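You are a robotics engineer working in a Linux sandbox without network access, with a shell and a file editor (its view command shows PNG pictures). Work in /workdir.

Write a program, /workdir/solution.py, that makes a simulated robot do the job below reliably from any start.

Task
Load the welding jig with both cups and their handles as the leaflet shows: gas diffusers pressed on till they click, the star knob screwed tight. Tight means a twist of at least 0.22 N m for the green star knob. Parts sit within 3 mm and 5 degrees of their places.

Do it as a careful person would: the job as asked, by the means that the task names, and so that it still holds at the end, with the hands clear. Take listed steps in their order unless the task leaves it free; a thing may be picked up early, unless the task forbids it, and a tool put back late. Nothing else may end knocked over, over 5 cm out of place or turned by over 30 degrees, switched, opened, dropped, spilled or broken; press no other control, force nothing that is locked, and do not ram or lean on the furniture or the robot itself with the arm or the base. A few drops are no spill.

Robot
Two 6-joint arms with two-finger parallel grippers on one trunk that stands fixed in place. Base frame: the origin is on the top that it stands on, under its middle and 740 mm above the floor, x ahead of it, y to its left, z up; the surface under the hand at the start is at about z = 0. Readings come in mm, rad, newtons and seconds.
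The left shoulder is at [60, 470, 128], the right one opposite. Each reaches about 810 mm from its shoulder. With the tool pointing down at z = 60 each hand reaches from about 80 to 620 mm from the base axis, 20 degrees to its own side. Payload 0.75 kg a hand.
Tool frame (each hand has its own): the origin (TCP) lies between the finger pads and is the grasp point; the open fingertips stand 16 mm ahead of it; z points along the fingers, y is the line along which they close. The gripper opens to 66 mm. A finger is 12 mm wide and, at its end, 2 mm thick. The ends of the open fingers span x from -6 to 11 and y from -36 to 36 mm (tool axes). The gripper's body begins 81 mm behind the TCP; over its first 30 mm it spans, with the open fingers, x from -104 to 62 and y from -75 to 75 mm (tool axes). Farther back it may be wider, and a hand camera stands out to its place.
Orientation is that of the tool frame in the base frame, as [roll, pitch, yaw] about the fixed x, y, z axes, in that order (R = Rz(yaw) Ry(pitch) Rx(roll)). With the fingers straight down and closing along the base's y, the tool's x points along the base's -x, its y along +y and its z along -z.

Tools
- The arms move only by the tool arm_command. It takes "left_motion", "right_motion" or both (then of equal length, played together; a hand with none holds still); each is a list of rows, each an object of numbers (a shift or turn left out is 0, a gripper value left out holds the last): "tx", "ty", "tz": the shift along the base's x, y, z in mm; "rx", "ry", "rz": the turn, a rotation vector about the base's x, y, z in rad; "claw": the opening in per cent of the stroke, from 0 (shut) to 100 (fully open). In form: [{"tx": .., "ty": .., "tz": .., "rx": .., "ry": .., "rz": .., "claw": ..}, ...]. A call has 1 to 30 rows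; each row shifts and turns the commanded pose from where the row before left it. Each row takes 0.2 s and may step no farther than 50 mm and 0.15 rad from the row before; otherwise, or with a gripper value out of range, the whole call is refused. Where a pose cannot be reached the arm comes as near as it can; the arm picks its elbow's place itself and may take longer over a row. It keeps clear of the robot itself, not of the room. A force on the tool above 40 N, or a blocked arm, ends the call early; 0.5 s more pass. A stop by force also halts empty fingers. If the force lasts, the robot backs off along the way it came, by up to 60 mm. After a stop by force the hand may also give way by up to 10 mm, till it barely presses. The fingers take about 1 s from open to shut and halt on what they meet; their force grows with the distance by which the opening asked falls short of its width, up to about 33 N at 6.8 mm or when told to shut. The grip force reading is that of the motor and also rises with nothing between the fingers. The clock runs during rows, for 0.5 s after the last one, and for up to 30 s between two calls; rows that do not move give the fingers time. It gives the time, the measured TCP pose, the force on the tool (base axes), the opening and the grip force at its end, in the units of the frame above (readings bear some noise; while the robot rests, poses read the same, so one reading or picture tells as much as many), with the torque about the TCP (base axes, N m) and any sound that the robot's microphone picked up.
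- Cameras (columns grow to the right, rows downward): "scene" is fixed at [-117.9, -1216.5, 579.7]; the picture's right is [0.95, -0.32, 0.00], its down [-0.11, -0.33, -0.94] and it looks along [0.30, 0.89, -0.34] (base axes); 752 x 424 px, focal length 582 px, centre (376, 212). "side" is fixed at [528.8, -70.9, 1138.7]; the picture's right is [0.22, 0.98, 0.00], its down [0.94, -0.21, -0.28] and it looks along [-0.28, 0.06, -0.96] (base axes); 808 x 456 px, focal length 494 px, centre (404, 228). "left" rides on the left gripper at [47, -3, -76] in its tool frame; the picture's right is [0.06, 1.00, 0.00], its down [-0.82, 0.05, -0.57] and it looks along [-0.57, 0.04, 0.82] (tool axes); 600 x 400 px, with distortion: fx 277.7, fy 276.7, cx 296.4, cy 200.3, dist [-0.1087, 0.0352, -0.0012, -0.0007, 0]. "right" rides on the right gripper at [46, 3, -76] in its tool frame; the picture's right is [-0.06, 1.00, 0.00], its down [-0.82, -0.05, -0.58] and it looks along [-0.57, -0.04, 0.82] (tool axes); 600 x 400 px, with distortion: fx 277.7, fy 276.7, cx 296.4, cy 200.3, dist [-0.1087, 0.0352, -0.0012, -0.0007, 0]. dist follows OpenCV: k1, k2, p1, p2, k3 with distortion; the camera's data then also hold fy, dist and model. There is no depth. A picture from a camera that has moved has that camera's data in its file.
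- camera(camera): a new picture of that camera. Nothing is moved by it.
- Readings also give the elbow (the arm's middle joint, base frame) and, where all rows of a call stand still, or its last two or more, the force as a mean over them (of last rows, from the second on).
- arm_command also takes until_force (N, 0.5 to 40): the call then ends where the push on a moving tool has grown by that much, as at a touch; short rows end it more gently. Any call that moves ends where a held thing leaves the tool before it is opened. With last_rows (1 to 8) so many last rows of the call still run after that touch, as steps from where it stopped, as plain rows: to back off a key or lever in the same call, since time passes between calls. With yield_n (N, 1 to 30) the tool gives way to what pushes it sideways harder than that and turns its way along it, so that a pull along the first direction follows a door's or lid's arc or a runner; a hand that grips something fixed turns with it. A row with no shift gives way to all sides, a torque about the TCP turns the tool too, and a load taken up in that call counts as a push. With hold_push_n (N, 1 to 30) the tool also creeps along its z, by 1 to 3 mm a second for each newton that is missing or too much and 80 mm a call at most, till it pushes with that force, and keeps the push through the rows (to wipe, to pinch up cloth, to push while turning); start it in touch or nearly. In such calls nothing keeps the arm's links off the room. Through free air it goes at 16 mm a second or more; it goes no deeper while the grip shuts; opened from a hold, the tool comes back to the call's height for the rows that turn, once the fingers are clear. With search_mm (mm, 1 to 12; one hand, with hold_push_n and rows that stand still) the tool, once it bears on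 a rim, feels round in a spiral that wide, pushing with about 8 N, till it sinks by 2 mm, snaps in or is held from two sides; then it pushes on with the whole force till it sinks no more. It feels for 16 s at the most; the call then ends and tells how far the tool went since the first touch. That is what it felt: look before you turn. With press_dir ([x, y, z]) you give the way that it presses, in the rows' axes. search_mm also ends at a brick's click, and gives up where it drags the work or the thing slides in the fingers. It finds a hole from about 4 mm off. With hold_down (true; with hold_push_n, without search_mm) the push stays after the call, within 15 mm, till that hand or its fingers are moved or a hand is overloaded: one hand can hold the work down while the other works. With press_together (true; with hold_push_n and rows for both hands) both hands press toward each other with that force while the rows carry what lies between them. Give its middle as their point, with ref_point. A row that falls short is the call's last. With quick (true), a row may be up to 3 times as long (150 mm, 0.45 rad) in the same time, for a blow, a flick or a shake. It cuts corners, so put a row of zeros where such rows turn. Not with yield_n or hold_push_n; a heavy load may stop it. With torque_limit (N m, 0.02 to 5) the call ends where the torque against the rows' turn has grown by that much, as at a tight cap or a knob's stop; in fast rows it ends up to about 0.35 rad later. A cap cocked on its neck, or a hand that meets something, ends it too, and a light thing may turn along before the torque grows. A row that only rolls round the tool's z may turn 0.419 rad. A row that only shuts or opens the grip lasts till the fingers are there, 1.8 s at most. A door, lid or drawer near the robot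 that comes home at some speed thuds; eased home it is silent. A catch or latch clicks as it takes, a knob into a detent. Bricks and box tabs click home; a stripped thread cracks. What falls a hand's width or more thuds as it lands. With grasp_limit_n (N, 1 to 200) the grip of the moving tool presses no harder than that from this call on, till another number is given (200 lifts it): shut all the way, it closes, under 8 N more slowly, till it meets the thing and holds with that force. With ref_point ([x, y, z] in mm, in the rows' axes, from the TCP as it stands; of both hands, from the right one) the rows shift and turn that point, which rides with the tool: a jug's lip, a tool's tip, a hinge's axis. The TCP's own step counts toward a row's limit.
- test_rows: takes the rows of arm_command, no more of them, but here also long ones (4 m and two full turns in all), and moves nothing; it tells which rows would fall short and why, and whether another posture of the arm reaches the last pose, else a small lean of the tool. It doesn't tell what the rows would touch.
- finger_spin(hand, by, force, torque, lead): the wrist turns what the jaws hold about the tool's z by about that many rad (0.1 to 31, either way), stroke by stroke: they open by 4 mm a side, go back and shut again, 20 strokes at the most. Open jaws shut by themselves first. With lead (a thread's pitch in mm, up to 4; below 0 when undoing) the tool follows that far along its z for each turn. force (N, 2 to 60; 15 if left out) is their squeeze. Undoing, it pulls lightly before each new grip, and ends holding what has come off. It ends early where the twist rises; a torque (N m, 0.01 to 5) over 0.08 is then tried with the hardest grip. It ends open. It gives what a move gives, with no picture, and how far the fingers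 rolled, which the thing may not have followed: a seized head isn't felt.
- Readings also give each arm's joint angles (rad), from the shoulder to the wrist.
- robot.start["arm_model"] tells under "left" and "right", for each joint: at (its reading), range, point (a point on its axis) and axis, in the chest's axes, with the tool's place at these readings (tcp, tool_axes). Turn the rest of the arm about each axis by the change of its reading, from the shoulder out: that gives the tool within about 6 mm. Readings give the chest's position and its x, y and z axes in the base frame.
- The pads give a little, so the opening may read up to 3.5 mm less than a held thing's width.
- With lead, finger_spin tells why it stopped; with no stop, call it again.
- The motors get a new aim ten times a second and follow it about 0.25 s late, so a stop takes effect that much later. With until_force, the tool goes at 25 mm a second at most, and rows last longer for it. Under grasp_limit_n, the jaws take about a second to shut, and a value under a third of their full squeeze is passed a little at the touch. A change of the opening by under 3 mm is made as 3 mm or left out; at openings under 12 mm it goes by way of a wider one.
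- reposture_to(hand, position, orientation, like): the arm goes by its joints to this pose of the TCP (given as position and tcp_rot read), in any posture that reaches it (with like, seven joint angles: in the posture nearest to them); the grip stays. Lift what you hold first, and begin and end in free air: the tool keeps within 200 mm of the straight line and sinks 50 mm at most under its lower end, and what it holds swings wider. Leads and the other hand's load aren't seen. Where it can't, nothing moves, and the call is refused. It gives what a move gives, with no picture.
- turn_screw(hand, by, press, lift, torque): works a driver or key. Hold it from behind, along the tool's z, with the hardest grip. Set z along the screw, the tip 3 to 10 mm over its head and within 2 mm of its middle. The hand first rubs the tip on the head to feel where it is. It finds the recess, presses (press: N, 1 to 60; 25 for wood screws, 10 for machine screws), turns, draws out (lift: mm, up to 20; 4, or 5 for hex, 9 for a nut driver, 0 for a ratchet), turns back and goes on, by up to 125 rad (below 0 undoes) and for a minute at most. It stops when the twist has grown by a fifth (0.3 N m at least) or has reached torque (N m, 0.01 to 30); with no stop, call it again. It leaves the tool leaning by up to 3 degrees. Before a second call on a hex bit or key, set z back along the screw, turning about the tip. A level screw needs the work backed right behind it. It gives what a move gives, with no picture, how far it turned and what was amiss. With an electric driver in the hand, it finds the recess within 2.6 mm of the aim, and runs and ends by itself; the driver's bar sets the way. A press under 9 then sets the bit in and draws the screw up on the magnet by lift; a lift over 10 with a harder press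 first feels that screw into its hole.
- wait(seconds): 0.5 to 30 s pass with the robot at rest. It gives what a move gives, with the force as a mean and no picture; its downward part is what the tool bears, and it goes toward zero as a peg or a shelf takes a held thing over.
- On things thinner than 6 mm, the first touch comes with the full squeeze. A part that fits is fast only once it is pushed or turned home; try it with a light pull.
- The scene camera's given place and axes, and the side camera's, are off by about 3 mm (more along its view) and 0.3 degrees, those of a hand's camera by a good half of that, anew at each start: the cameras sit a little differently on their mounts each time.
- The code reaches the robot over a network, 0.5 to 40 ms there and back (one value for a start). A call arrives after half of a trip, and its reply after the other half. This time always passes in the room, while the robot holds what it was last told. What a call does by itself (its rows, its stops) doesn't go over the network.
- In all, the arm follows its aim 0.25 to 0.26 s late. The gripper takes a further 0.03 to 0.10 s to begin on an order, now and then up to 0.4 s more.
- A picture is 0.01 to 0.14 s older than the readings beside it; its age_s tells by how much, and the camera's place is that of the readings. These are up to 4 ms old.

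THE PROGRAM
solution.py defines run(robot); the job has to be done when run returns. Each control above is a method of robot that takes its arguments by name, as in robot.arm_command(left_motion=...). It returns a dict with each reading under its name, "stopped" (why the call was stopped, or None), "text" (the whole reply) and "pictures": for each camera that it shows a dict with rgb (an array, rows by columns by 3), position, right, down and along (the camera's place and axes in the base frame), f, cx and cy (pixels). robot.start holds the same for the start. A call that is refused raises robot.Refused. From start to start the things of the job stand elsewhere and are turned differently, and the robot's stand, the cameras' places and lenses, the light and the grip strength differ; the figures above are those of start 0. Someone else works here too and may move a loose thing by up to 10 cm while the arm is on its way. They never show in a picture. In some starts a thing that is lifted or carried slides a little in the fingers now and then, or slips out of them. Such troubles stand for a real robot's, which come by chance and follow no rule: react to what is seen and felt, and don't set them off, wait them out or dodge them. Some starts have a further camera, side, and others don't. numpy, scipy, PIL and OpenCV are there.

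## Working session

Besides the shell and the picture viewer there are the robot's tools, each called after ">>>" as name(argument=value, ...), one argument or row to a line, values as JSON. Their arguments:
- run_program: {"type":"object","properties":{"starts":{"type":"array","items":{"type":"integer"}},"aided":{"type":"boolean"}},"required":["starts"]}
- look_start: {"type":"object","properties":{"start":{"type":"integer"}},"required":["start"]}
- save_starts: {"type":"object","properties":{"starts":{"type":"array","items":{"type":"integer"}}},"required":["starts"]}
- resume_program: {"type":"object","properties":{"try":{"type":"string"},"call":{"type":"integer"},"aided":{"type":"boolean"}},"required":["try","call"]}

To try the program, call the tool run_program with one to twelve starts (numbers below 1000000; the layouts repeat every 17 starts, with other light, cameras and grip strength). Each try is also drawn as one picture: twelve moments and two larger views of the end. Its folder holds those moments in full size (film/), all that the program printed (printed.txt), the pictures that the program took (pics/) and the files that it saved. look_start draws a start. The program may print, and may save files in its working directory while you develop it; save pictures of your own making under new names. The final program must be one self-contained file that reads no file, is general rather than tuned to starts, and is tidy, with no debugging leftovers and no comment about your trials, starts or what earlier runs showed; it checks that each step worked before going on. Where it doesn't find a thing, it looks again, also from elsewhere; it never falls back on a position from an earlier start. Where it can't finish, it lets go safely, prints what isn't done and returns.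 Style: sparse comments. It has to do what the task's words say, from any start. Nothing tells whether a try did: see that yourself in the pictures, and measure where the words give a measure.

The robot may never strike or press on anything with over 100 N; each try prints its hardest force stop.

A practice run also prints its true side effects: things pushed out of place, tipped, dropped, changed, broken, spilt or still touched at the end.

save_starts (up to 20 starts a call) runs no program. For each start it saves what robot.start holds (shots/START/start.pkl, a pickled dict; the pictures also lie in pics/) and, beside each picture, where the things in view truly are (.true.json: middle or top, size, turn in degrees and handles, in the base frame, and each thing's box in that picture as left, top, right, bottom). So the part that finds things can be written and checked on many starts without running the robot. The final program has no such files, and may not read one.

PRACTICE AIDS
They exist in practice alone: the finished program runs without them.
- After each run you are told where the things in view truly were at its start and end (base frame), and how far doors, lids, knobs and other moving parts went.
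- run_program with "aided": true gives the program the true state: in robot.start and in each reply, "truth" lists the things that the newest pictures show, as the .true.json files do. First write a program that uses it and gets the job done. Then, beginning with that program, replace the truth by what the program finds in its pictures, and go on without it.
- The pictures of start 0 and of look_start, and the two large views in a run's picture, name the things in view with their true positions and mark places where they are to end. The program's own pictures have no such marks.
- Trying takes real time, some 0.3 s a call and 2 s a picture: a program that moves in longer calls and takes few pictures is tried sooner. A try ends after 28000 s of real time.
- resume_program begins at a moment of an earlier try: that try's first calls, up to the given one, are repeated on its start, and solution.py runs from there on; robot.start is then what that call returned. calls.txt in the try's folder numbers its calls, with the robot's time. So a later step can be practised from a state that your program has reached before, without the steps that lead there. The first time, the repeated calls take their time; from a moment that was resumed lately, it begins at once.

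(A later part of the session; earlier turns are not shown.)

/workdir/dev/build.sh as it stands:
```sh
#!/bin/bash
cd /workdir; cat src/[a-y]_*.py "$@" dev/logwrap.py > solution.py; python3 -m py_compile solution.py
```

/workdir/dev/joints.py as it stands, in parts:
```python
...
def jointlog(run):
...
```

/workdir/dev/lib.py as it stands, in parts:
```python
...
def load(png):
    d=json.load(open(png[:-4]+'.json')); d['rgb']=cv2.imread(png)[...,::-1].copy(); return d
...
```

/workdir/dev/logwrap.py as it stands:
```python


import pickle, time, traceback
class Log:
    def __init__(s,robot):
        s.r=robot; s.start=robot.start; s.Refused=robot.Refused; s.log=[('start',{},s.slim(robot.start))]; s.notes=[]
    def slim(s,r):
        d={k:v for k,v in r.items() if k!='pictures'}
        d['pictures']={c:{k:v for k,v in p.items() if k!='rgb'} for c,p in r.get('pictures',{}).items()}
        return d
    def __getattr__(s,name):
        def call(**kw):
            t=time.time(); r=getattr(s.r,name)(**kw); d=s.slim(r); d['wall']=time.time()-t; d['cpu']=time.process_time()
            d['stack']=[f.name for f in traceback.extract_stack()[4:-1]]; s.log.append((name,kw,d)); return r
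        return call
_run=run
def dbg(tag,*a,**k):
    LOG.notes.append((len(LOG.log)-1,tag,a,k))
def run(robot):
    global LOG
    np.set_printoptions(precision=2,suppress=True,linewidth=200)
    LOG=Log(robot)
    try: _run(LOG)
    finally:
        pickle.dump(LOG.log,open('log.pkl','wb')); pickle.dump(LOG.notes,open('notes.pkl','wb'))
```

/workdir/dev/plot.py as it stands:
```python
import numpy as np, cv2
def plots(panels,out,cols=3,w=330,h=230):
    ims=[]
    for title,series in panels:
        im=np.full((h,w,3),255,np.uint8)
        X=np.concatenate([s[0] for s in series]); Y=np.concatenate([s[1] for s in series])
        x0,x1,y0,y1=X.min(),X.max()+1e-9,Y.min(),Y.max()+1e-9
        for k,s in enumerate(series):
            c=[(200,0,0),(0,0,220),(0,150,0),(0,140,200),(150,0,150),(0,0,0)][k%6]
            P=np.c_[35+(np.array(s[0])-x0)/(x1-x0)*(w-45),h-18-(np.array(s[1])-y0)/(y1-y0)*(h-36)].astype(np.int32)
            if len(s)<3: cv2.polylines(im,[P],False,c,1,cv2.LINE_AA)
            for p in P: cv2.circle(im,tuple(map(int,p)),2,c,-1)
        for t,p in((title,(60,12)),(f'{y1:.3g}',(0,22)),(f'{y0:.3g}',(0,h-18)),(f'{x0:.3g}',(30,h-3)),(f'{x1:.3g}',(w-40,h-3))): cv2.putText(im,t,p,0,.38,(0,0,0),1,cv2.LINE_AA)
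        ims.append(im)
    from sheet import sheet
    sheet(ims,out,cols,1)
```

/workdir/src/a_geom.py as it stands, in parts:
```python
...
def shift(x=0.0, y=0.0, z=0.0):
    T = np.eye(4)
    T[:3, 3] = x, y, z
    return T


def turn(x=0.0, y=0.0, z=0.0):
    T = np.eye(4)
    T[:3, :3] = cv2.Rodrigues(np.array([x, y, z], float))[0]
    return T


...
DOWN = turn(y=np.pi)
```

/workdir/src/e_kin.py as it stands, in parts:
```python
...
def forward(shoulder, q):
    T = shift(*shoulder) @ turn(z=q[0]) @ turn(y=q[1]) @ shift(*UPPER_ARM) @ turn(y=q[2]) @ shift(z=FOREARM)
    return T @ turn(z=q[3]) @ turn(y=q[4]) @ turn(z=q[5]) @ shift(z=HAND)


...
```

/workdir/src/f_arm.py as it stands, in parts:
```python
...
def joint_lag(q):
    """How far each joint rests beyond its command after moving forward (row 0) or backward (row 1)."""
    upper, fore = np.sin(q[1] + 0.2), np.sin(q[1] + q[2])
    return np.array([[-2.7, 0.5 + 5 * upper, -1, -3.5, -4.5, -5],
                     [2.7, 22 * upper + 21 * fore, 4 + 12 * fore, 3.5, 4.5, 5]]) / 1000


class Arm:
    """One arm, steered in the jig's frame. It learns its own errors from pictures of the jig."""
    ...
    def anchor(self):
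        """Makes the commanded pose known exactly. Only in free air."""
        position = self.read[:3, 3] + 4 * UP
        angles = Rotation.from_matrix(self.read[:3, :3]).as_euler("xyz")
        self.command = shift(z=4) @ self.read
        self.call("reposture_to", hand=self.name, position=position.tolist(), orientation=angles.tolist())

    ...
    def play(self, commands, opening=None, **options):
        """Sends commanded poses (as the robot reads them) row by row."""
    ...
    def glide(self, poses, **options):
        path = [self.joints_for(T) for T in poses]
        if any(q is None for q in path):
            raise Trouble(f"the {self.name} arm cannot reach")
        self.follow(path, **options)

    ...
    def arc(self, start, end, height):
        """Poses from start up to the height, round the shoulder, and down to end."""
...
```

```bash
cd /workdir; for r in 003_start0 006_start0 007_start0; do echo "== $r"; sed -n '/^def run/,/^import pickle\|^class Log/p' runs/$r/solution.py | head -32 | cut -c1-190; done; cat dev/fric3.py
```

```text
== 003_start0
def run(robot):
    a=Arm(robot,'right'); l=Arm(robot,'left')
    print(robot.test_rows(right_motion=[dict(tx=338.,ty=197.,tz=-73.,ry=-0.49)])['text'])
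    l.go([250,350,300])
    R=Ry(-np.radians(28))@DOWN
    c=np.array([623,-69,133.]); n=np.array([-.89,0,.45]); up=np.array([.45,0,.89])
    out=[]
    a.go([400,-250,280],R)
    for u in (-155,-52,52,155):
        for v in (75,-15,-100)[::1 if u in(-155,52) else -1]:
            cam=c+up*v+np.array([-u*0.035,u,0])+n*140
            if u==155 and a is not l:
                a.go([450,-50,250]); a.go([300,-350,280]); a=l
                a.go([450,150,250],R)
            a.go(cam-R@np.array([46,3,-76]),R,step=25)
            if np.linalg.norm(a.pose()[0]-a.p)>30: return
            r=robot.camera(camera=a.side)
            out.append(r)
== 006_start0
def run(robot):
    r=Log(robot)
    try: work(r)
    finally: r.save()
def absolute(a,p,R):
    a.last=a.r.reposture_to(hand=a.side,position=[float(v) for v in p],orientation=[float(v) for v in Rot.from_matrix(R).as_euler('xyz')])
    a.p,a.R=np.array(p,float),R
    print(extra(a.last),a.last['clock'],a.pose()[0]-p)
def work(robot):
    A={s:Arm(robot,s) for s in('right','left')}
    rng=np.random.default_rng(0)
    l=A['left']; a=A['right']
    absolute(l,[300,400,280],DOWN)
    tri=lambda t:np.abs((t%1)*4-2)-1
    amp=np.array([20,40,40,25,30,25])/1000
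    for n,(arm,p,R) in enumerate([(a,[285,-75,170],DOWN),(a,[330,-150,90],Rz(1.2)@DOWN),(a,[220,-380,160],Rz(.5)@DOWN),(l,[285,45,170],DOWN)]):
        arm.go([p[0],p[1],200],R)
        absolute(arm,p,R); q0=ik(arm.side,p,R)
        for k in range(36):
            q=q0+amp*np.array([tri(k/T+.25) for T in (17,24,20,15,13,11)])
            arm.go(*fk(arm.side,q),still=1)
            if n in(0,3): robot.camera(camera=arm.side)
            if k%12==5:
                robot.wait(seconds=.5); robot.wait(seconds=3)
        arm.go([p[0],p[1],200],R)
    a=l
    for x,y,h in [(447,11,22),(462,143,45),(265,147,20),(392,301,12),(215,385,53)]:
        hd=a.heading((x,y))
        a.go([x,y,130],Rz(hd)@DOWN)
        for dy in (-1.3,0,1.3):
            R=Rz(hd+dy)@DOWN
            a.exact(np.array([x,y,h+32])+R[:,0]*10,R)
== 007_start0
def run(robot):
    r=Log(robot)
    try: work(r)
    finally: r.save()
def absolute(a,p,R):
    a.last=a.r.reposture_to(hand=a.side,position=[float(v) for v in p],orientation=[float(v) for v in Rot.from_matrix(R).as_euler('xyz')])
    a.p,a.R=np.array(p,float),R
def work(robot):
    A={s:Arm(robot,s) for s in('right','left')}
    l=A['left']; a=A['right']
    absolute(l,[300,400,280],DOWN)
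    absolute(a,[300,-200,250],DOWN)
    def shot(a,p,R):
        try: a.exact(np.array(p,float),R); robot.camera(camera=a.side)
        except AssertionError: print('skip',p)
    a.go([290,-150,200],DOWN)
    shot(a,[290,-115,62],DOWN); shot(a,[310,-115,62],Rz(.5)@DOWN); shot(a,[305,-140,62],Rz(1.4)@DOWN)
    shot(a,[305,-145,110],Rz(1.5)@DOWN)
    shot(a,[305,-135,100],Rz(1.5)@Ry(-.6)@DOWN)
    shot(a,[295,-75,150],Rz(1.5)@Ry(-.8)@DOWN)
    shot(a,[245,-20,170],Rz(0)@Ry(-.6)@DOWN)
    shot(a,[240,-20,110],Rz(0)@Ry(-.7)@DOWN)
    shot(a,[240,-110,70],Rz(0)@Ry(-.7)@DOWN)
    a.go([240,-150,150],DOWN)
    for x,y,h,yaw in [(169,-290,53,0),(439,-176,30,.3),(361,-269,30,-.6),(497,-354,32,1.2),(357,-357,45,1.5)]:
        R=Rz(yaw)@DOWN
        a.go([x,y,150],R)
        shot(a,np.array([x,y,h+32])+R[:,0]*10,R)
        a.go([x,y,150],R)
        if x>200:
            shot(a,np.array([x,y,max(h+20,65)])+R[:,0]*60,Rz(yaw)@Ry(-.85)@DOWN)
        a.go([x,y,150],R)
import sys; sys.path.insert(0,'dev')
from kin import *
from plot import plots
np.set_printoptions(precision=1,suppress=True,linewidth=200)
L=pickle.load(open('runs/006_start0/log.pkl','rb'))
segs=[];C=None
for name,kw,r in L[1:]:
    if name=='reposture_to':
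        s=kw['hand']; C=[np.array(kw['position']),Rot.from_euler('xyz',kw['orientation']).as_matrix()]; segs.append([(ik(s,*C),ik(s,*pose(r,s)))])
    elif name=='arm_command' and s+'_motion' in kw and len(segs[-1])<37:
        for row in kw[s+'_motion']:
            C[0]=C[0]+[row.get(k,0) for k in('tx','ty','tz')]; C[1]=rv([row.get(k,0) for k in('rx','ry','rz')])@C[1]
        segs[-1].append((ik(s,*C),ik(s,*pose(r,s))))
    elif name=='wait': print('creep',kw,(ik(s,*pose(r,s))-segs[-1][-1][1])*1000)
P=[]
for g in segs[1:]:
    c=np.array([a for a,b in g]); q=np.array([b for a,b in g])
    for j in range(6): P.append((f'j{j} q={c[0,j]:.2f}',[((c[:,j]-c[0,j])*1000,(q[:,j]-c[:,j])*1000)]))
plots(P,'/tmp/a.png',6,260,200)
```

```bash
cd /workdir; cat > dev/t3.py <<'E'
def run(robot):
    a=Arm(robot,'right'); a.anchor()
    a.glide(a.arc(a.pose,shift(400,-200,170)@turn(z=.5)@DOWN,0))
    q0=a.q-joint_lag(a.q).mean(0)
    def go(d,rows=3): a.play([forward(a.shoulder,q0+np.array(d)/1000)]*rows)
    for k in range(5): go(np.zeros(6))
    for j,(h,s) in enumerate([(2,1),(12,1.5),(6,1.5),(2,1.5),(3,1.5),(4,1.5)]):
        e=np.eye(6)[j]
        for k in range(9): go(e*(h+k*s))
        for k in range(9): go(e*(8*s-h-2-k*s))
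        go(e*0)
E
dev/build.sh dev/t3.py
```

```text
(no output)
```

>>> run_program(
  starts=[9],
  aided=true,
)

```text
start 9: the program ran to its end; ended at 135 s after 121 calls; force stops 0; side effects: none; picture: runs/011_start9/film.png
truly, at the start (base frame, mm): copper nest middle [383.0, 147.0, 9.0], turned -51.0 degrees; blue handle block middle [501.0, 63.0, 23.0], turned -153.0 degrees; small steel cup middle [552.0, 235.0, 31.0], turned -158.0 degrees; small cup handle middle [306.0, 257.0, 6.0], turned 90.0 degrees; red pressure disc middle [495.0, 353.0, 16.0], turned -107.0 degrees; copper nest middle [546.0, -316.0, 9.0], turned -23.0 degrees; blue handle block middle [186.0, -261.0, 23.0], turned 114.0 degrees; small steel cup middle [342.0, -552.0, 31.0], turned 167.0 degrees; small cup handle middle [349.0, -316.0, 6.0], turned -110.0 degrees; red pressure disc middle [258.0, -466.0, 16.0], turned -40.0 degrees; grey clamp bar middle [455.0, -78.0, 6.0], turned 101.0 degrees; brass collar middle [303.0, 308.0, 6.0], turned 36.0 degrees; gas diffuser middle [334.0, 434.0, 27.0], turned -72.0 degrees; gas diffuser middle [347.0, -263.0, 27.0], turned -105.0 degrees; green star knob middle [563.0, -407.0, 12.0], turned -45.0 degrees; leaflet middle [653.0, -33.0, 133.0], turned -93.0 degrees
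truly, at the end (base frame, mm): copper nest middle [383.0, 147.0, 9.0], turned -51.0 degrees; blue handle block middle [501.0, 63.0, 23.0], turned -153.0 degrees; small steel cup middle [552.0, 235.0, 31.0], turned -158.0 degrees; small cup handle middle [306.0, 257.0, 6.0], turned 90.0 degrees; red pressure disc middle [495.0, 353.0, 16.0], turned -107.0 degrees; copper nest middle [546.0, -316.0, 9.0], turned -23.0 degrees; blue handle block middle [186.0, -261.0, 23.0], turned 114.0 degrees; small steel cup middle [342.0, -552.0, 31.0], turned 167.0 degrees; small cup handle middle [349.0, -316.0, 6.0], turned -110.0 degrees; red pressure disc middle [258.0, -466.0, 16.0], turned -40.0 degrees; grey clamp bar middle [455.0, -78.0, 6.0], turned 101.0 degrees; brass collar middle [303.0, 308.0, 6.0], turned 36.0 degrees; gas diffuser middle [334.0, 434.0, 27.0], turned -72.0 degrees; gas diffuser middle [347.0, -263.0, 27.0], turned -105.0 degrees; green star knob middle [563.0, -407.0, 12.0], turned -45.0 degrees; leaflet middle [653.0, -33.0, 133.0], turned -93.0 degrees
```

```bash
cd /workdir/dev; export OMP_NUM_THREADS=1 OPENBLAS_NUM_THREADS=1; python3 - <<'E'
from joints import *
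D=jointlog('011_start9')[1:]; L=pickle.load(open('/workdir/runs/011_start9/log.pkl','rb'))
np.set_printoptions(precision=1,formatter={'float':lambda x:'%.1f'%x})
c0=D[0]['c']; q0=D[0]['q0']
C=np.array([d['c']-c0 for d in D])*1000; Q=np.array([d['q']-q0 for d in D])*1000; F=np.array([L[d['i']][2]['right_mean force'] for d in D]); t=np.arange(len(D))
M=np.array([L[d['i']][2]['right_torque'] for d in D])
plots([('j%d'%j,[(t,C[:,j]),(t,Q[:,j])]) for j in range(6)]+[('F',[(t,F[:,k]) for k in range(3)]),('M',[(t,M[:,k]) for k in range(3)])],'/workdir/pics/s.png',2,780,260)
E
```

```text
(no output)
```

View /workdir/pics/s.png

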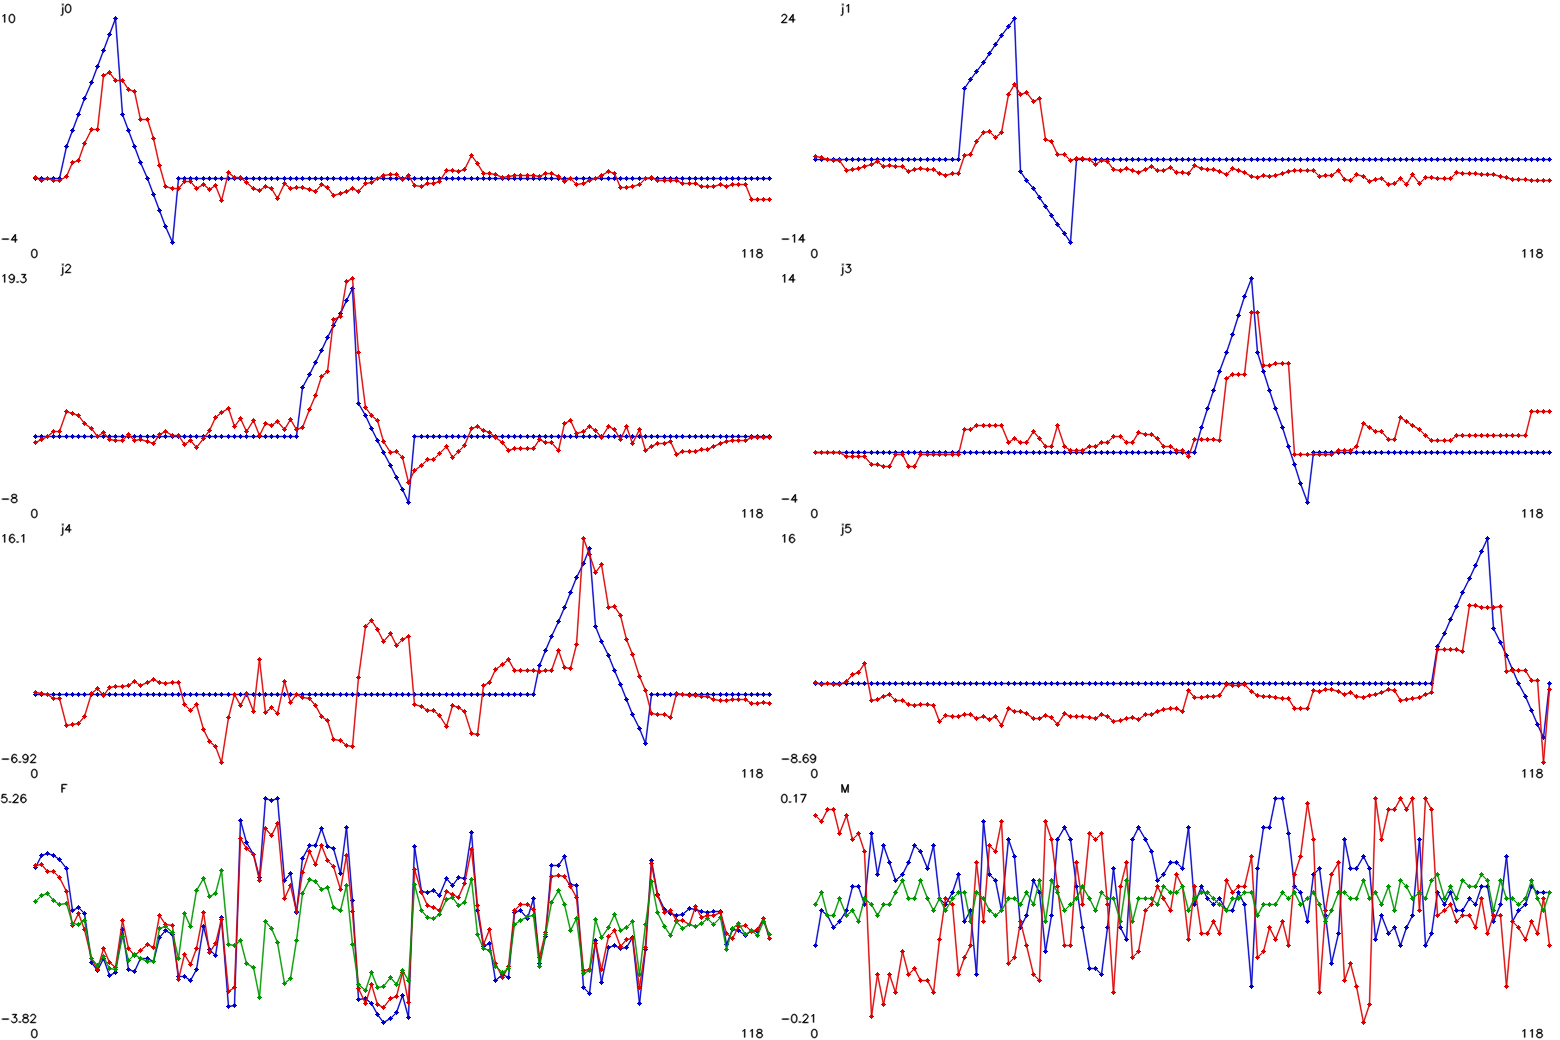

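```bash
cd /workdir && ls . src dev runs && wc -l src/*.py && cat src/a_geom.py src/b_shapes.py src/c_parts.py
```

```text
.:
__pycache__
dev
pics
runs
shots
solution.py
src
start0

dev:
ba0.py
ba1.py
ba2.py
ba3.py
ba4.py
ba5.py
ba6.py
ba7.py
ba8.py
base0.py
base1.py
build.sh
fric.py
fric2.py
fric3.py
joints.py
kin.py
lib.py
logwrap.py
notes.py
plantest.py
plantest2.py
plot.py
sheet.py
show.py
t1.py
t2.py
t3.py
trace.py
truth.py

runs:
002_start0
003_start0
004_start2
005_start0
006_start0
007_start0
008_start1
008_start16
008_start2
009_start3
009_start9
010_start0
010_start2
010_start3
010_start9
011_start9

src:
a_geom.py
b_shapes.py
c_parts.py
d_vision.py
e_kin.py
f_arm.py
g_bench.py
h_plan.py
i_job.py
   91 src/a_geom.py
  130 src/b_shapes.py
  133 src/c_parts.py
  182 src/d_vision.py
   30 src/e_kin.py
  241 src/f_arm.py
   37 src/g_bench.py
   91 src/h_plan.py
  175 src/i_job.py
 1110 total
"""Loads cup jig 417: nests, blocks, diffusers, cups, handles, discs, bar, collar, star knob.

The arms' readings are only roughly true, so every grasp and every fit is steered by the hand
camera: edge models of the jig and of the parts give their poses relative to the hand.
Lengths are in mm, angles in rad; a pose is a 4 x 4 matrix.
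"""
import functools
import itertools

import cv2
import numpy as np
from scipy.spatial import ConvexHull
from scipy.spatial.transform import Rotation

norm = np.linalg.norm
inv = np.linalg.inv
UP = np.array([0.0, 0.0, 1.0])


# ---------------------------------------------------------------- poses

def shift(x=0.0, y=0.0, z=0.0):
    T = np.eye(4)
    T[:3, 3] = x, y, z
    return T


def turn(x=0.0, y=0.0, z=0.0):
    T = np.eye(4)
    T[:3, :3] = cv2.Rodrigues(np.array([x, y, z], float))[0]
    return T


def from_twist(t):
    return shift(*t[:3]) @ turn(*t[3:6])


def rotvec(T):
    return Rotation.from_matrix(T[:3, :3]).as_rotvec()


def to_twist(T):
    return np.r_[T[:3, 3], rotvec(T)]


def gap(A, B):
    """Shift and turn, in the outer axes, that take pose A to pose B."""
    return np.r_[B[:3, 3] - A[:3, 3], rotvec(B[:3, :3] @ A[:3, :3].T)]


def moved(A, step):
    B = turn(*step[3:]) @ A
    B[:3, 3] = A[:3, 3] + step[:3]
    return B


def between(A, B, step):
    """Poses along the straight way from A to B, ending with B."""
    way = gap(A, B)
    count = int(max(norm(way[:3]) / step, norm(way[3:]) / 0.12)) + 1
    return [moved(A, way * k / count) for k in range(1, count + 1)]


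def respread(T, spread):
    """A spread of twists given in frame T, as it shows in the frame that T is given in."""
    return np.array([to_twist(T @ from_twist(0.01 * s) @ inv(T)) for s in np.diag(spread)]).T * 100


def apply(T, P):
    return np.asarray(P) @ T[:3, :3].T + T[:3, 3]


def wrap(angle, period=2 * np.pi):
    return (angle + period / 2) % period - period / 2


def yaw_of(T):
    return np.arctan2(T[1, 0], T[0, 0])


def tilt_of(T):
    return np.arccos(np.clip(T[2, 2], -1, 1))


def ramp(x, zero, one):
    return np.clip((x - zero) / (one - zero), 0, 1)


DOWN = turn(y=np.pi)


# ---------------------------------------------------------------- shapes

BEVEL = 0.5


class Solid:
    """A convex body, with points sampled along its edges."""

    def __init__(self, corners, tone=None, spacing=1.5):
        hull = ConvexHull(np.asarray(corners, float))
        self.corners, self.tone = hull.points[hull.vertices], tone
        self.planes = np.unique(hull.equations.round(5), axis=0)
        self.centre = (self.corners.min(0) + self.corners.max(0)) / 2
        self.radius = norm(self.corners - self.centre, axis=1).max()
        rows = []
        for face, k in np.argwhere(hull.neighbors > np.arange(len(hull.neighbors))[:, None]) if tone else ():
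            n1, n2 = hull.equations[[face, hull.neighbors[face, k]], :3]
            if n1 @ n2 < 0.9999:
                a, b = hull.points[np.delete(hull.simplices[face], k)]
                length = norm(b - a)
                count = max(1, round(length / spacing))
                at = a + (np.arange(count)[:, None] + 0.5) / count * (b - a)
                rows.append(np.c_[at, np.tile(np.r_[(b - a) / length, n1, n2, length / count], (count, 1))])
        self.edges = np.vstack(rows) if rows else np.zeros((0, 13))
        self.sharp = (self.edges[:, 6:9] * self.edges[:, 9:12]).sum(1) < 0.5

    def edges_from(self, eye):
        """The silhouette and the creases that face the eye, as rows of point, tangent, outward direction, length."""
        e = self.edges
        ray = eye - e[:, :3]
        ray /= norm(ray, axis=1)[:, None]
        a, b = (ray * e[:, 6:9]).sum(1), (ray * e[:, 9:12]).sum(1)
        out = np.cross(e[:, 3:6], ray)
        out *= (np.sign((out * (e[:, 6:9] + e[:, 9:12])).sum(1) + 1e-9) / (norm(out, axis=1) + 1e-9))[:, None]
        rows = np.c_[e[:, :6], out, e[:, 12]]
        rows[self.sharp, :3] -= BEVEL / 2 * (e[self.sharp, 6:9] + e[self.sharp, 9:12])
        return rows[(a > 0) != (b > 0)], rows[(a > 0.12) & (b > 0.12) & self.sharp]

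    def hides(self, eye, P, grow=0.0, far=1.0):
        """Which sight lines from eye to P (prolonged far times) pass through the body."""
        ray, to = P - eye, self.centre - eye
        near = to @ to - (ray @ to) ** 2 / (ray * ray).sum(1) < (self.radius + 2 * abs(grow)) ** 2
        if near.any():
            slope = ray[near] @ self.planes[:, :3].T + 1e-12
            t = (grow - self.planes[:, :3] @ eye - self.planes[:, 3]) / slope
            near[near] = np.where(slope < 0, t, 0).max(1, initial=0) < np.where(slope > 0, t, far).min(1, initial=far)
        return near

    def distance(self, P):
        return (P @ self.planes[:, :3].T + self.planes[:, 3]).max(1)

    def skin(self, spacing):
        points = []
        for a, b, c in self.corners[ConvexHull(self.corners).simplices]:
            count = int(2 * max(norm(b - a), norm(c - a)) / spacing) + 1
            u, v = np.array(np.tril_indices(count + 1))[:, :, None] / count
            points.append(a + (1 - u) * (b - a) + v * (c - a))
        return np.vstack(points)


def box(x, y, z, tone=None, spacing=1.5):
    return Solid(list(itertools.product(x, y, z)), tone, spacing)


def circle(r, z, at=(0, 0), count=None, phase=0.0):
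    a = phase + np.linspace(0, 2 * np.pi, count or int(np.clip(4 * r, 28, 72)), endpoint=False)
    return np.c_[at[0] + r * np.cos(a), at[1] + r * np.sin(a), np.full(len(a), z)]


def lathe(profile, tone=None, at=(0, 0), count=None, phase=0.0):
    count = count or len(circle(max(r for r, _ in profile), 0))
    return Solid(np.vstack([circle(r, z, at, count, phase) for r, z in profile]), tone)


def ring(r, z, tone, at=(0, 0)):
    """A level circular edge on a part's face, such as the mouth of a hole."""
    out = circle(1, 0, count=len(circle(r, 0)))
    length = np.full(len(out), 2 * np.pi * r / len(out))
    return np.c_[circle(r, z, at), np.cross(UP, out), out, length], tone


def border(x, y, z, tone):
    """A level rectangular edge, sampled sparsely so that its length does not outweigh finer marks."""
    rows = []
    for k, (out, half) in enumerate([(x, y), (y, x)] * 2):
        R = turn(z=k * np.pi / 2)[:3, :3]
        rows += [np.r_[R @ (out, along, z), R[:, 1], R[:, 0], 1.2] for along in np.arange(2 - half, half - 1, 4)]
    return np.array(rows), tone


class Shape:
    def __init__(self, solids, marks=()):
        self.solids, self.marks = list(solids), list(marks)
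        self.corners = np.vstack([s.corners for s in self.solids])
        for solid, other in itertools.permutations(self.solids, 2):
            e = solid.edges
            for way in (0.2, -0.2):
                solid.sharp &= other.distance(e[:, :3] + way * (e[:, 6:9] - e[:, 9:12])) > 0

    @functools.lru_cache(None)
    def skin(self, spacing=4.0):
        """Points all over the surface."""
        points = np.vstack([self.corners, *(s.skin(spacing) for s in self.solids)])
        return points[np.unique(np.round(points / spacing), axis=0, return_index=True)[1]]

    def distance(self, P):
        return np.min([s.distance(P) for s in self.solids], axis=0)

    def hides(self, eye, P, grow=0.0, far=1.0):
        return np.any([s.hides(eye, P, grow, far) for s in self.solids], axis=0)

    def edges(self, eye):
        """The edges that show from eye, as (rows, tone) pairs."""
        found = []
        for solid in self.solids:
            if solid.tone:
                e, creases = solid.edges_from(eye)
                for other in self.solids:
                    if other is not solid and len(e):
                        far = 9.0 if other.tone == solid.tone else 1.0
                        e = e[~other.hides(eye, e[:, :3] + 0.9 * e[:, 6:9] + 0.01 * (eye - e[:, :3]), far=far)]
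                found.append((e, solid.tone))
                if norm(eye - solid.centre) < 210:
                    found.append((creases[~self.hides(eye, creases[:, :3], -BEVEL)], "any"))
        for e, tone in self.marks:
            if eye[2] > e[0, 2] + 10:
                found.append((e[~self.hides(eye, e[:, :3] + BEVEL * UP)], tone))
        return found


# The jig's frame is the world frame: origin on the bench under the stud, the nipples at +x.
PLATE_TOP, STUD_TOP = 16.0, 135.5
STATION, BLOCK_AT, HANDLE_AT, NIPPLE = 60.0, 106.0, 98.7, (43.0, 100.0)
SIDES = (1, -1)


def jig_shape():
    def pin(r, bottom, top, at, tone="any"):
        return lathe([(r, bottom), (r, top - 1.1), (r - 1.1, top)], tone, at)

    z = PLATE_TOP
    solids = [box((-65, 65), (-145, 145), (0, z)), lathe([(7, z), (7, z + 8)]), pin(3.95, z + 9, STUD_TOP, (0, 0))]
    for s in SIDES:
        at = NIPPLE[0], s * NIPPLE[1]
        solids += [lathe([(9.1, z), (9.1, z + 4)], "brass", at, 6), pin(4, z + 4, z + 17, at, "brass"),
                   pin(6, z, z + 9, (0, s * STATION)), *(pin(3, z, z + 8.5, (7 * a, s * 111.5)) for a in SIDES)]
    screws = [ring(4.7, z + 0.1, "dark", (52 * a, 132 * b)) for a in SIDES for b in SIDES]
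    return Shape(solids, [border(64.7, 144.7, z - 0.3, "plate"), *screws])


def block_shape():
    wall = (13, 24), (6.7, 24), (6.7, 42), (9, 45), (13, 45)
    back = (15, 24), (7, 24), (7, 45), (15, 45)
    return Shape([box((-15, 15), (-13, 13), (0, 24), "blue"),
                  Solid([(x, y, z) for y in (-6.7, 6.7) for x, z in back], "blue"),
                  *(Solid([(x, s * y, z) for x in (-15, 15) for y, z in wall], "blue") for s in SIDES)])


def handle_shape():
    """The handle as it lies on the bench: its back at +x, its legs at +y and -y."""
    bend = [(5.5 + 8 * np.sin(a), 11 + 8 * np.cos(a), np.sin(a), np.cos(a)) for a in np.linspace(0, np.pi / 2, 4)]
    path = [(-13.5, 19, 0, 1)] + bend
    path += [(x, -y, nx, -ny) for x, y, nx, ny in path[::-1]]
    return Shape(Solid([(x - d * nx, y - d * ny, z) for x, y, nx, ny in ends for d in (0, 2) for z in (0, 12)], "grey")
                 for ends in zip(path, path[1:]))


def knob_shape():
    lobe = [(r, s * w, z) for r, w in ((15.5, 5), (20.9, 2.65)) for s in SIDES for z in (10, 24)]
    return Shape([lathe([(8, 0), (8, 10)]), lathe([(16.5, 10), (16.5, 24)], "green"),
                  *(Solid(apply(turn(z=k * 2 * np.pi / 7), lobe), "green") for k in range(7))], [ring(4.2, 24, "dark")])


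def leaflet_shape():
    """Its frame lies at the middle of the lower edge; the sheet leans back toward +x."""
    sheet = Solid([(x + d, y, z) for x, z in ((0, 1), (134, 265)) for d in (0, 1.5) for y in (-210, 210)], "plate", 6)
    return Shape([sheet, Solid([(x, y, z) for x, z in ((8, 0), (193, 0), (120, 220)) for y in (-200, 200)])])


TIP, PAD = np.array([3.4, 0.0, 15.7]), np.array([3.4, 0.0, 7.7])
STROKE = 66.0


def finger_shape(opening, tone=None):
    """Both fingers in the tool frame, from sections of depth, half width, inner and outer face."""
    sections = (0, 5, 0, 2.2), (30, 12.3, 1.2, 10.8), (56, 22, 2.3, 21), (97, 30, 4, 24)
    return Shape(Solid([(TIP[0] + a * w, s * (opening / 2 + y), TIP[2] - depth)
                        for depth, w, *faces in sections[k:k + 2] for y in faces for a in SIDES], None if k else tone)
                 for s in SIDES for k in range(3))


def finger_screen(opening):
    """What the fingers hide from the hand camera, with their round roots."""
    roots = [box((-5, 22), (s * opening / 2, s * (opening / 2 + 30)), (-85, -42)) for s in SIDES]
    return Shape(finger_shape(opening).solids + roots)


GRIPPER_BODY = [box((-25, 30), (-76, 76), (-130, -81)), box((25, 62), (-18, 18), (-105, -66)),
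                Solid([(x, y, z) for y in (-26, 26) for x, z in
                       ((-25, -100), (-60, -81), (-80, -81), (-104, -105), (-104, -140), (-25, -150))]),
                box((-35, 35), (-35, 35), (-235, -130))]


@functools.lru_cache(None)
def hand_shape(opening):
    return Shape(finger_shape(opening).solids + GRIPPER_BODY)


JIG, LEAFLET = jig_shape(), leaflet_shape()
TRUNK = Shape([lathe([(48, 0), (48, 95)]), lathe([(20, 95), (20, 600)])])
ARM_FOOT = Shape([lathe([(105, 0), (105, 12)]), lathe([(72, 12), (72, 78)]), lathe([(48, 78), (48, 175)])])


class Kind:
    """A sort of part. period: the turn that maps it onto itself (0 if round); holds: where the pads can pinch it,
    as (point, closing direction, width); travel: how far it sinks from first touch to its seat; drop: the last
    bit of that, which it slides by itself."""

    def __init__(self, name, shape, tone, period, holds, travel, seats, drop=0.0, reversible=False):
        self.name, self.shape, self.tone, self.period = name, shape, tone, period
        self.holds, self.travel, self.seats, self.drop = holds, travel, seats, drop
        self.height = shape.corners[:, 2].max()
        self.radius = norm(shape.corners[:, :2], axis=1).max()
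        self.spins = [turn(z=a) for a in np.arange(0, 6.28, period or np.pi / 12)]
        if reversible:
            self.spins += [spin @ shift(z=self.height) @ turn(x=np.pi) for spin in self.spins]


def stations(z):
    return [shift(0, s * STATION, PLATE_TOP + z) for s in SIDES]


def outward(y, z):
    return [shift(0, s * y, PLATE_TOP + z) @ turn(z=s * np.pi / 2) for s in SIDES]


def across(width, z, x=0.0, direction=np.pi / 2):
    return (x, 0, z), direction, width


NEST = Kind("copper nest", Shape([lathe([(29, 0), (29, 18)], "copper")]), "copper", 0, [across(58, 12)], 9, stations(0))
BLOCK = Kind("blue handle block", block_shape(), "blue", 2 * np.pi, [across(26, 16, 4.5)], 8.5, outward(BLOCK_AT, 0))
DIFFUSER = Kind("gas diffuser", Shape([lathe([(9, 0), (9, 23)], "brass"),
                                       lathe([(8, 23), (8, 50), (6.5, 53)], "brass")]),
                "brass", 0, [across(18, 12.5)], 13, [shift(NIPPLE[0], s * NIPPLE[1], PLATE_TOP + 4) for s in SIDES])
CUP = Kind("steel cup", Shape([lathe([(25, 0), (25, 62)])], [ring(24.6, 62, "ridge")]),
           "grey", 0, [across(50, 42)], 8, stations(10))
HANDLE = Kind("cup handle", handle_shape(), "grey", 2 * np.pi, [across(2, 11.7, 12.5, 0)], 48,
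              [T @ turn(x=np.pi / 2) @ shift(z=-6) for T in outward(HANDLE_AT, 43)], 12.5, reversible=True)
DISC = Kind("red pressure disc", Shape([lathe([(21, 0), (23, 6)]), lathe([(25, 6), (25, 16)], "red"),
                                        lathe([(7, 16), (7, 30.5), (5.5, 32)], "red")]),
            "red", 0, [across(14, 27.5)], 6, stations(66))
BAR = Kind("grey clamp bar", Shape([box((-80, 80), (-13, 13), (0, 12), "grey")],
                                   [ring(r, 12, "any", (x, 0)) for r, x in ((7.7, -60), (4.7, 0), (7.7, 60))]),
           "grey", np.pi, [across(26, 11.3)], STUD_TOP - PLATE_TOP - 82, [shift(z=PLATE_TOP + 82) @ turn(z=np.pi / 2)],
           reversible=True)
COLLAR = Kind("brass collar", Shape([lathe([(11, 0), (11, 12)], "brass")], [ring(4.5, 12, "dark")]),
              "brass", 0, [across(22, 11.3)], STUD_TOP - PLATE_TOP - 94, [shift(z=PLATE_TOP + 94)], reversible=True)
KNOB = Kind("green star knob", knob_shape(), "green", 2 * np.pi / 7, [across(42, 20)], STUD_TOP - PLATE_TOP - 106,
            [shift(z=PLATE_TOP + 106)])
LEAFLET_ORDER = NEST, BLOCK, DIFFUSER, CUP, HANDLE, DISC, BAR, COLLAR, KNOB
```

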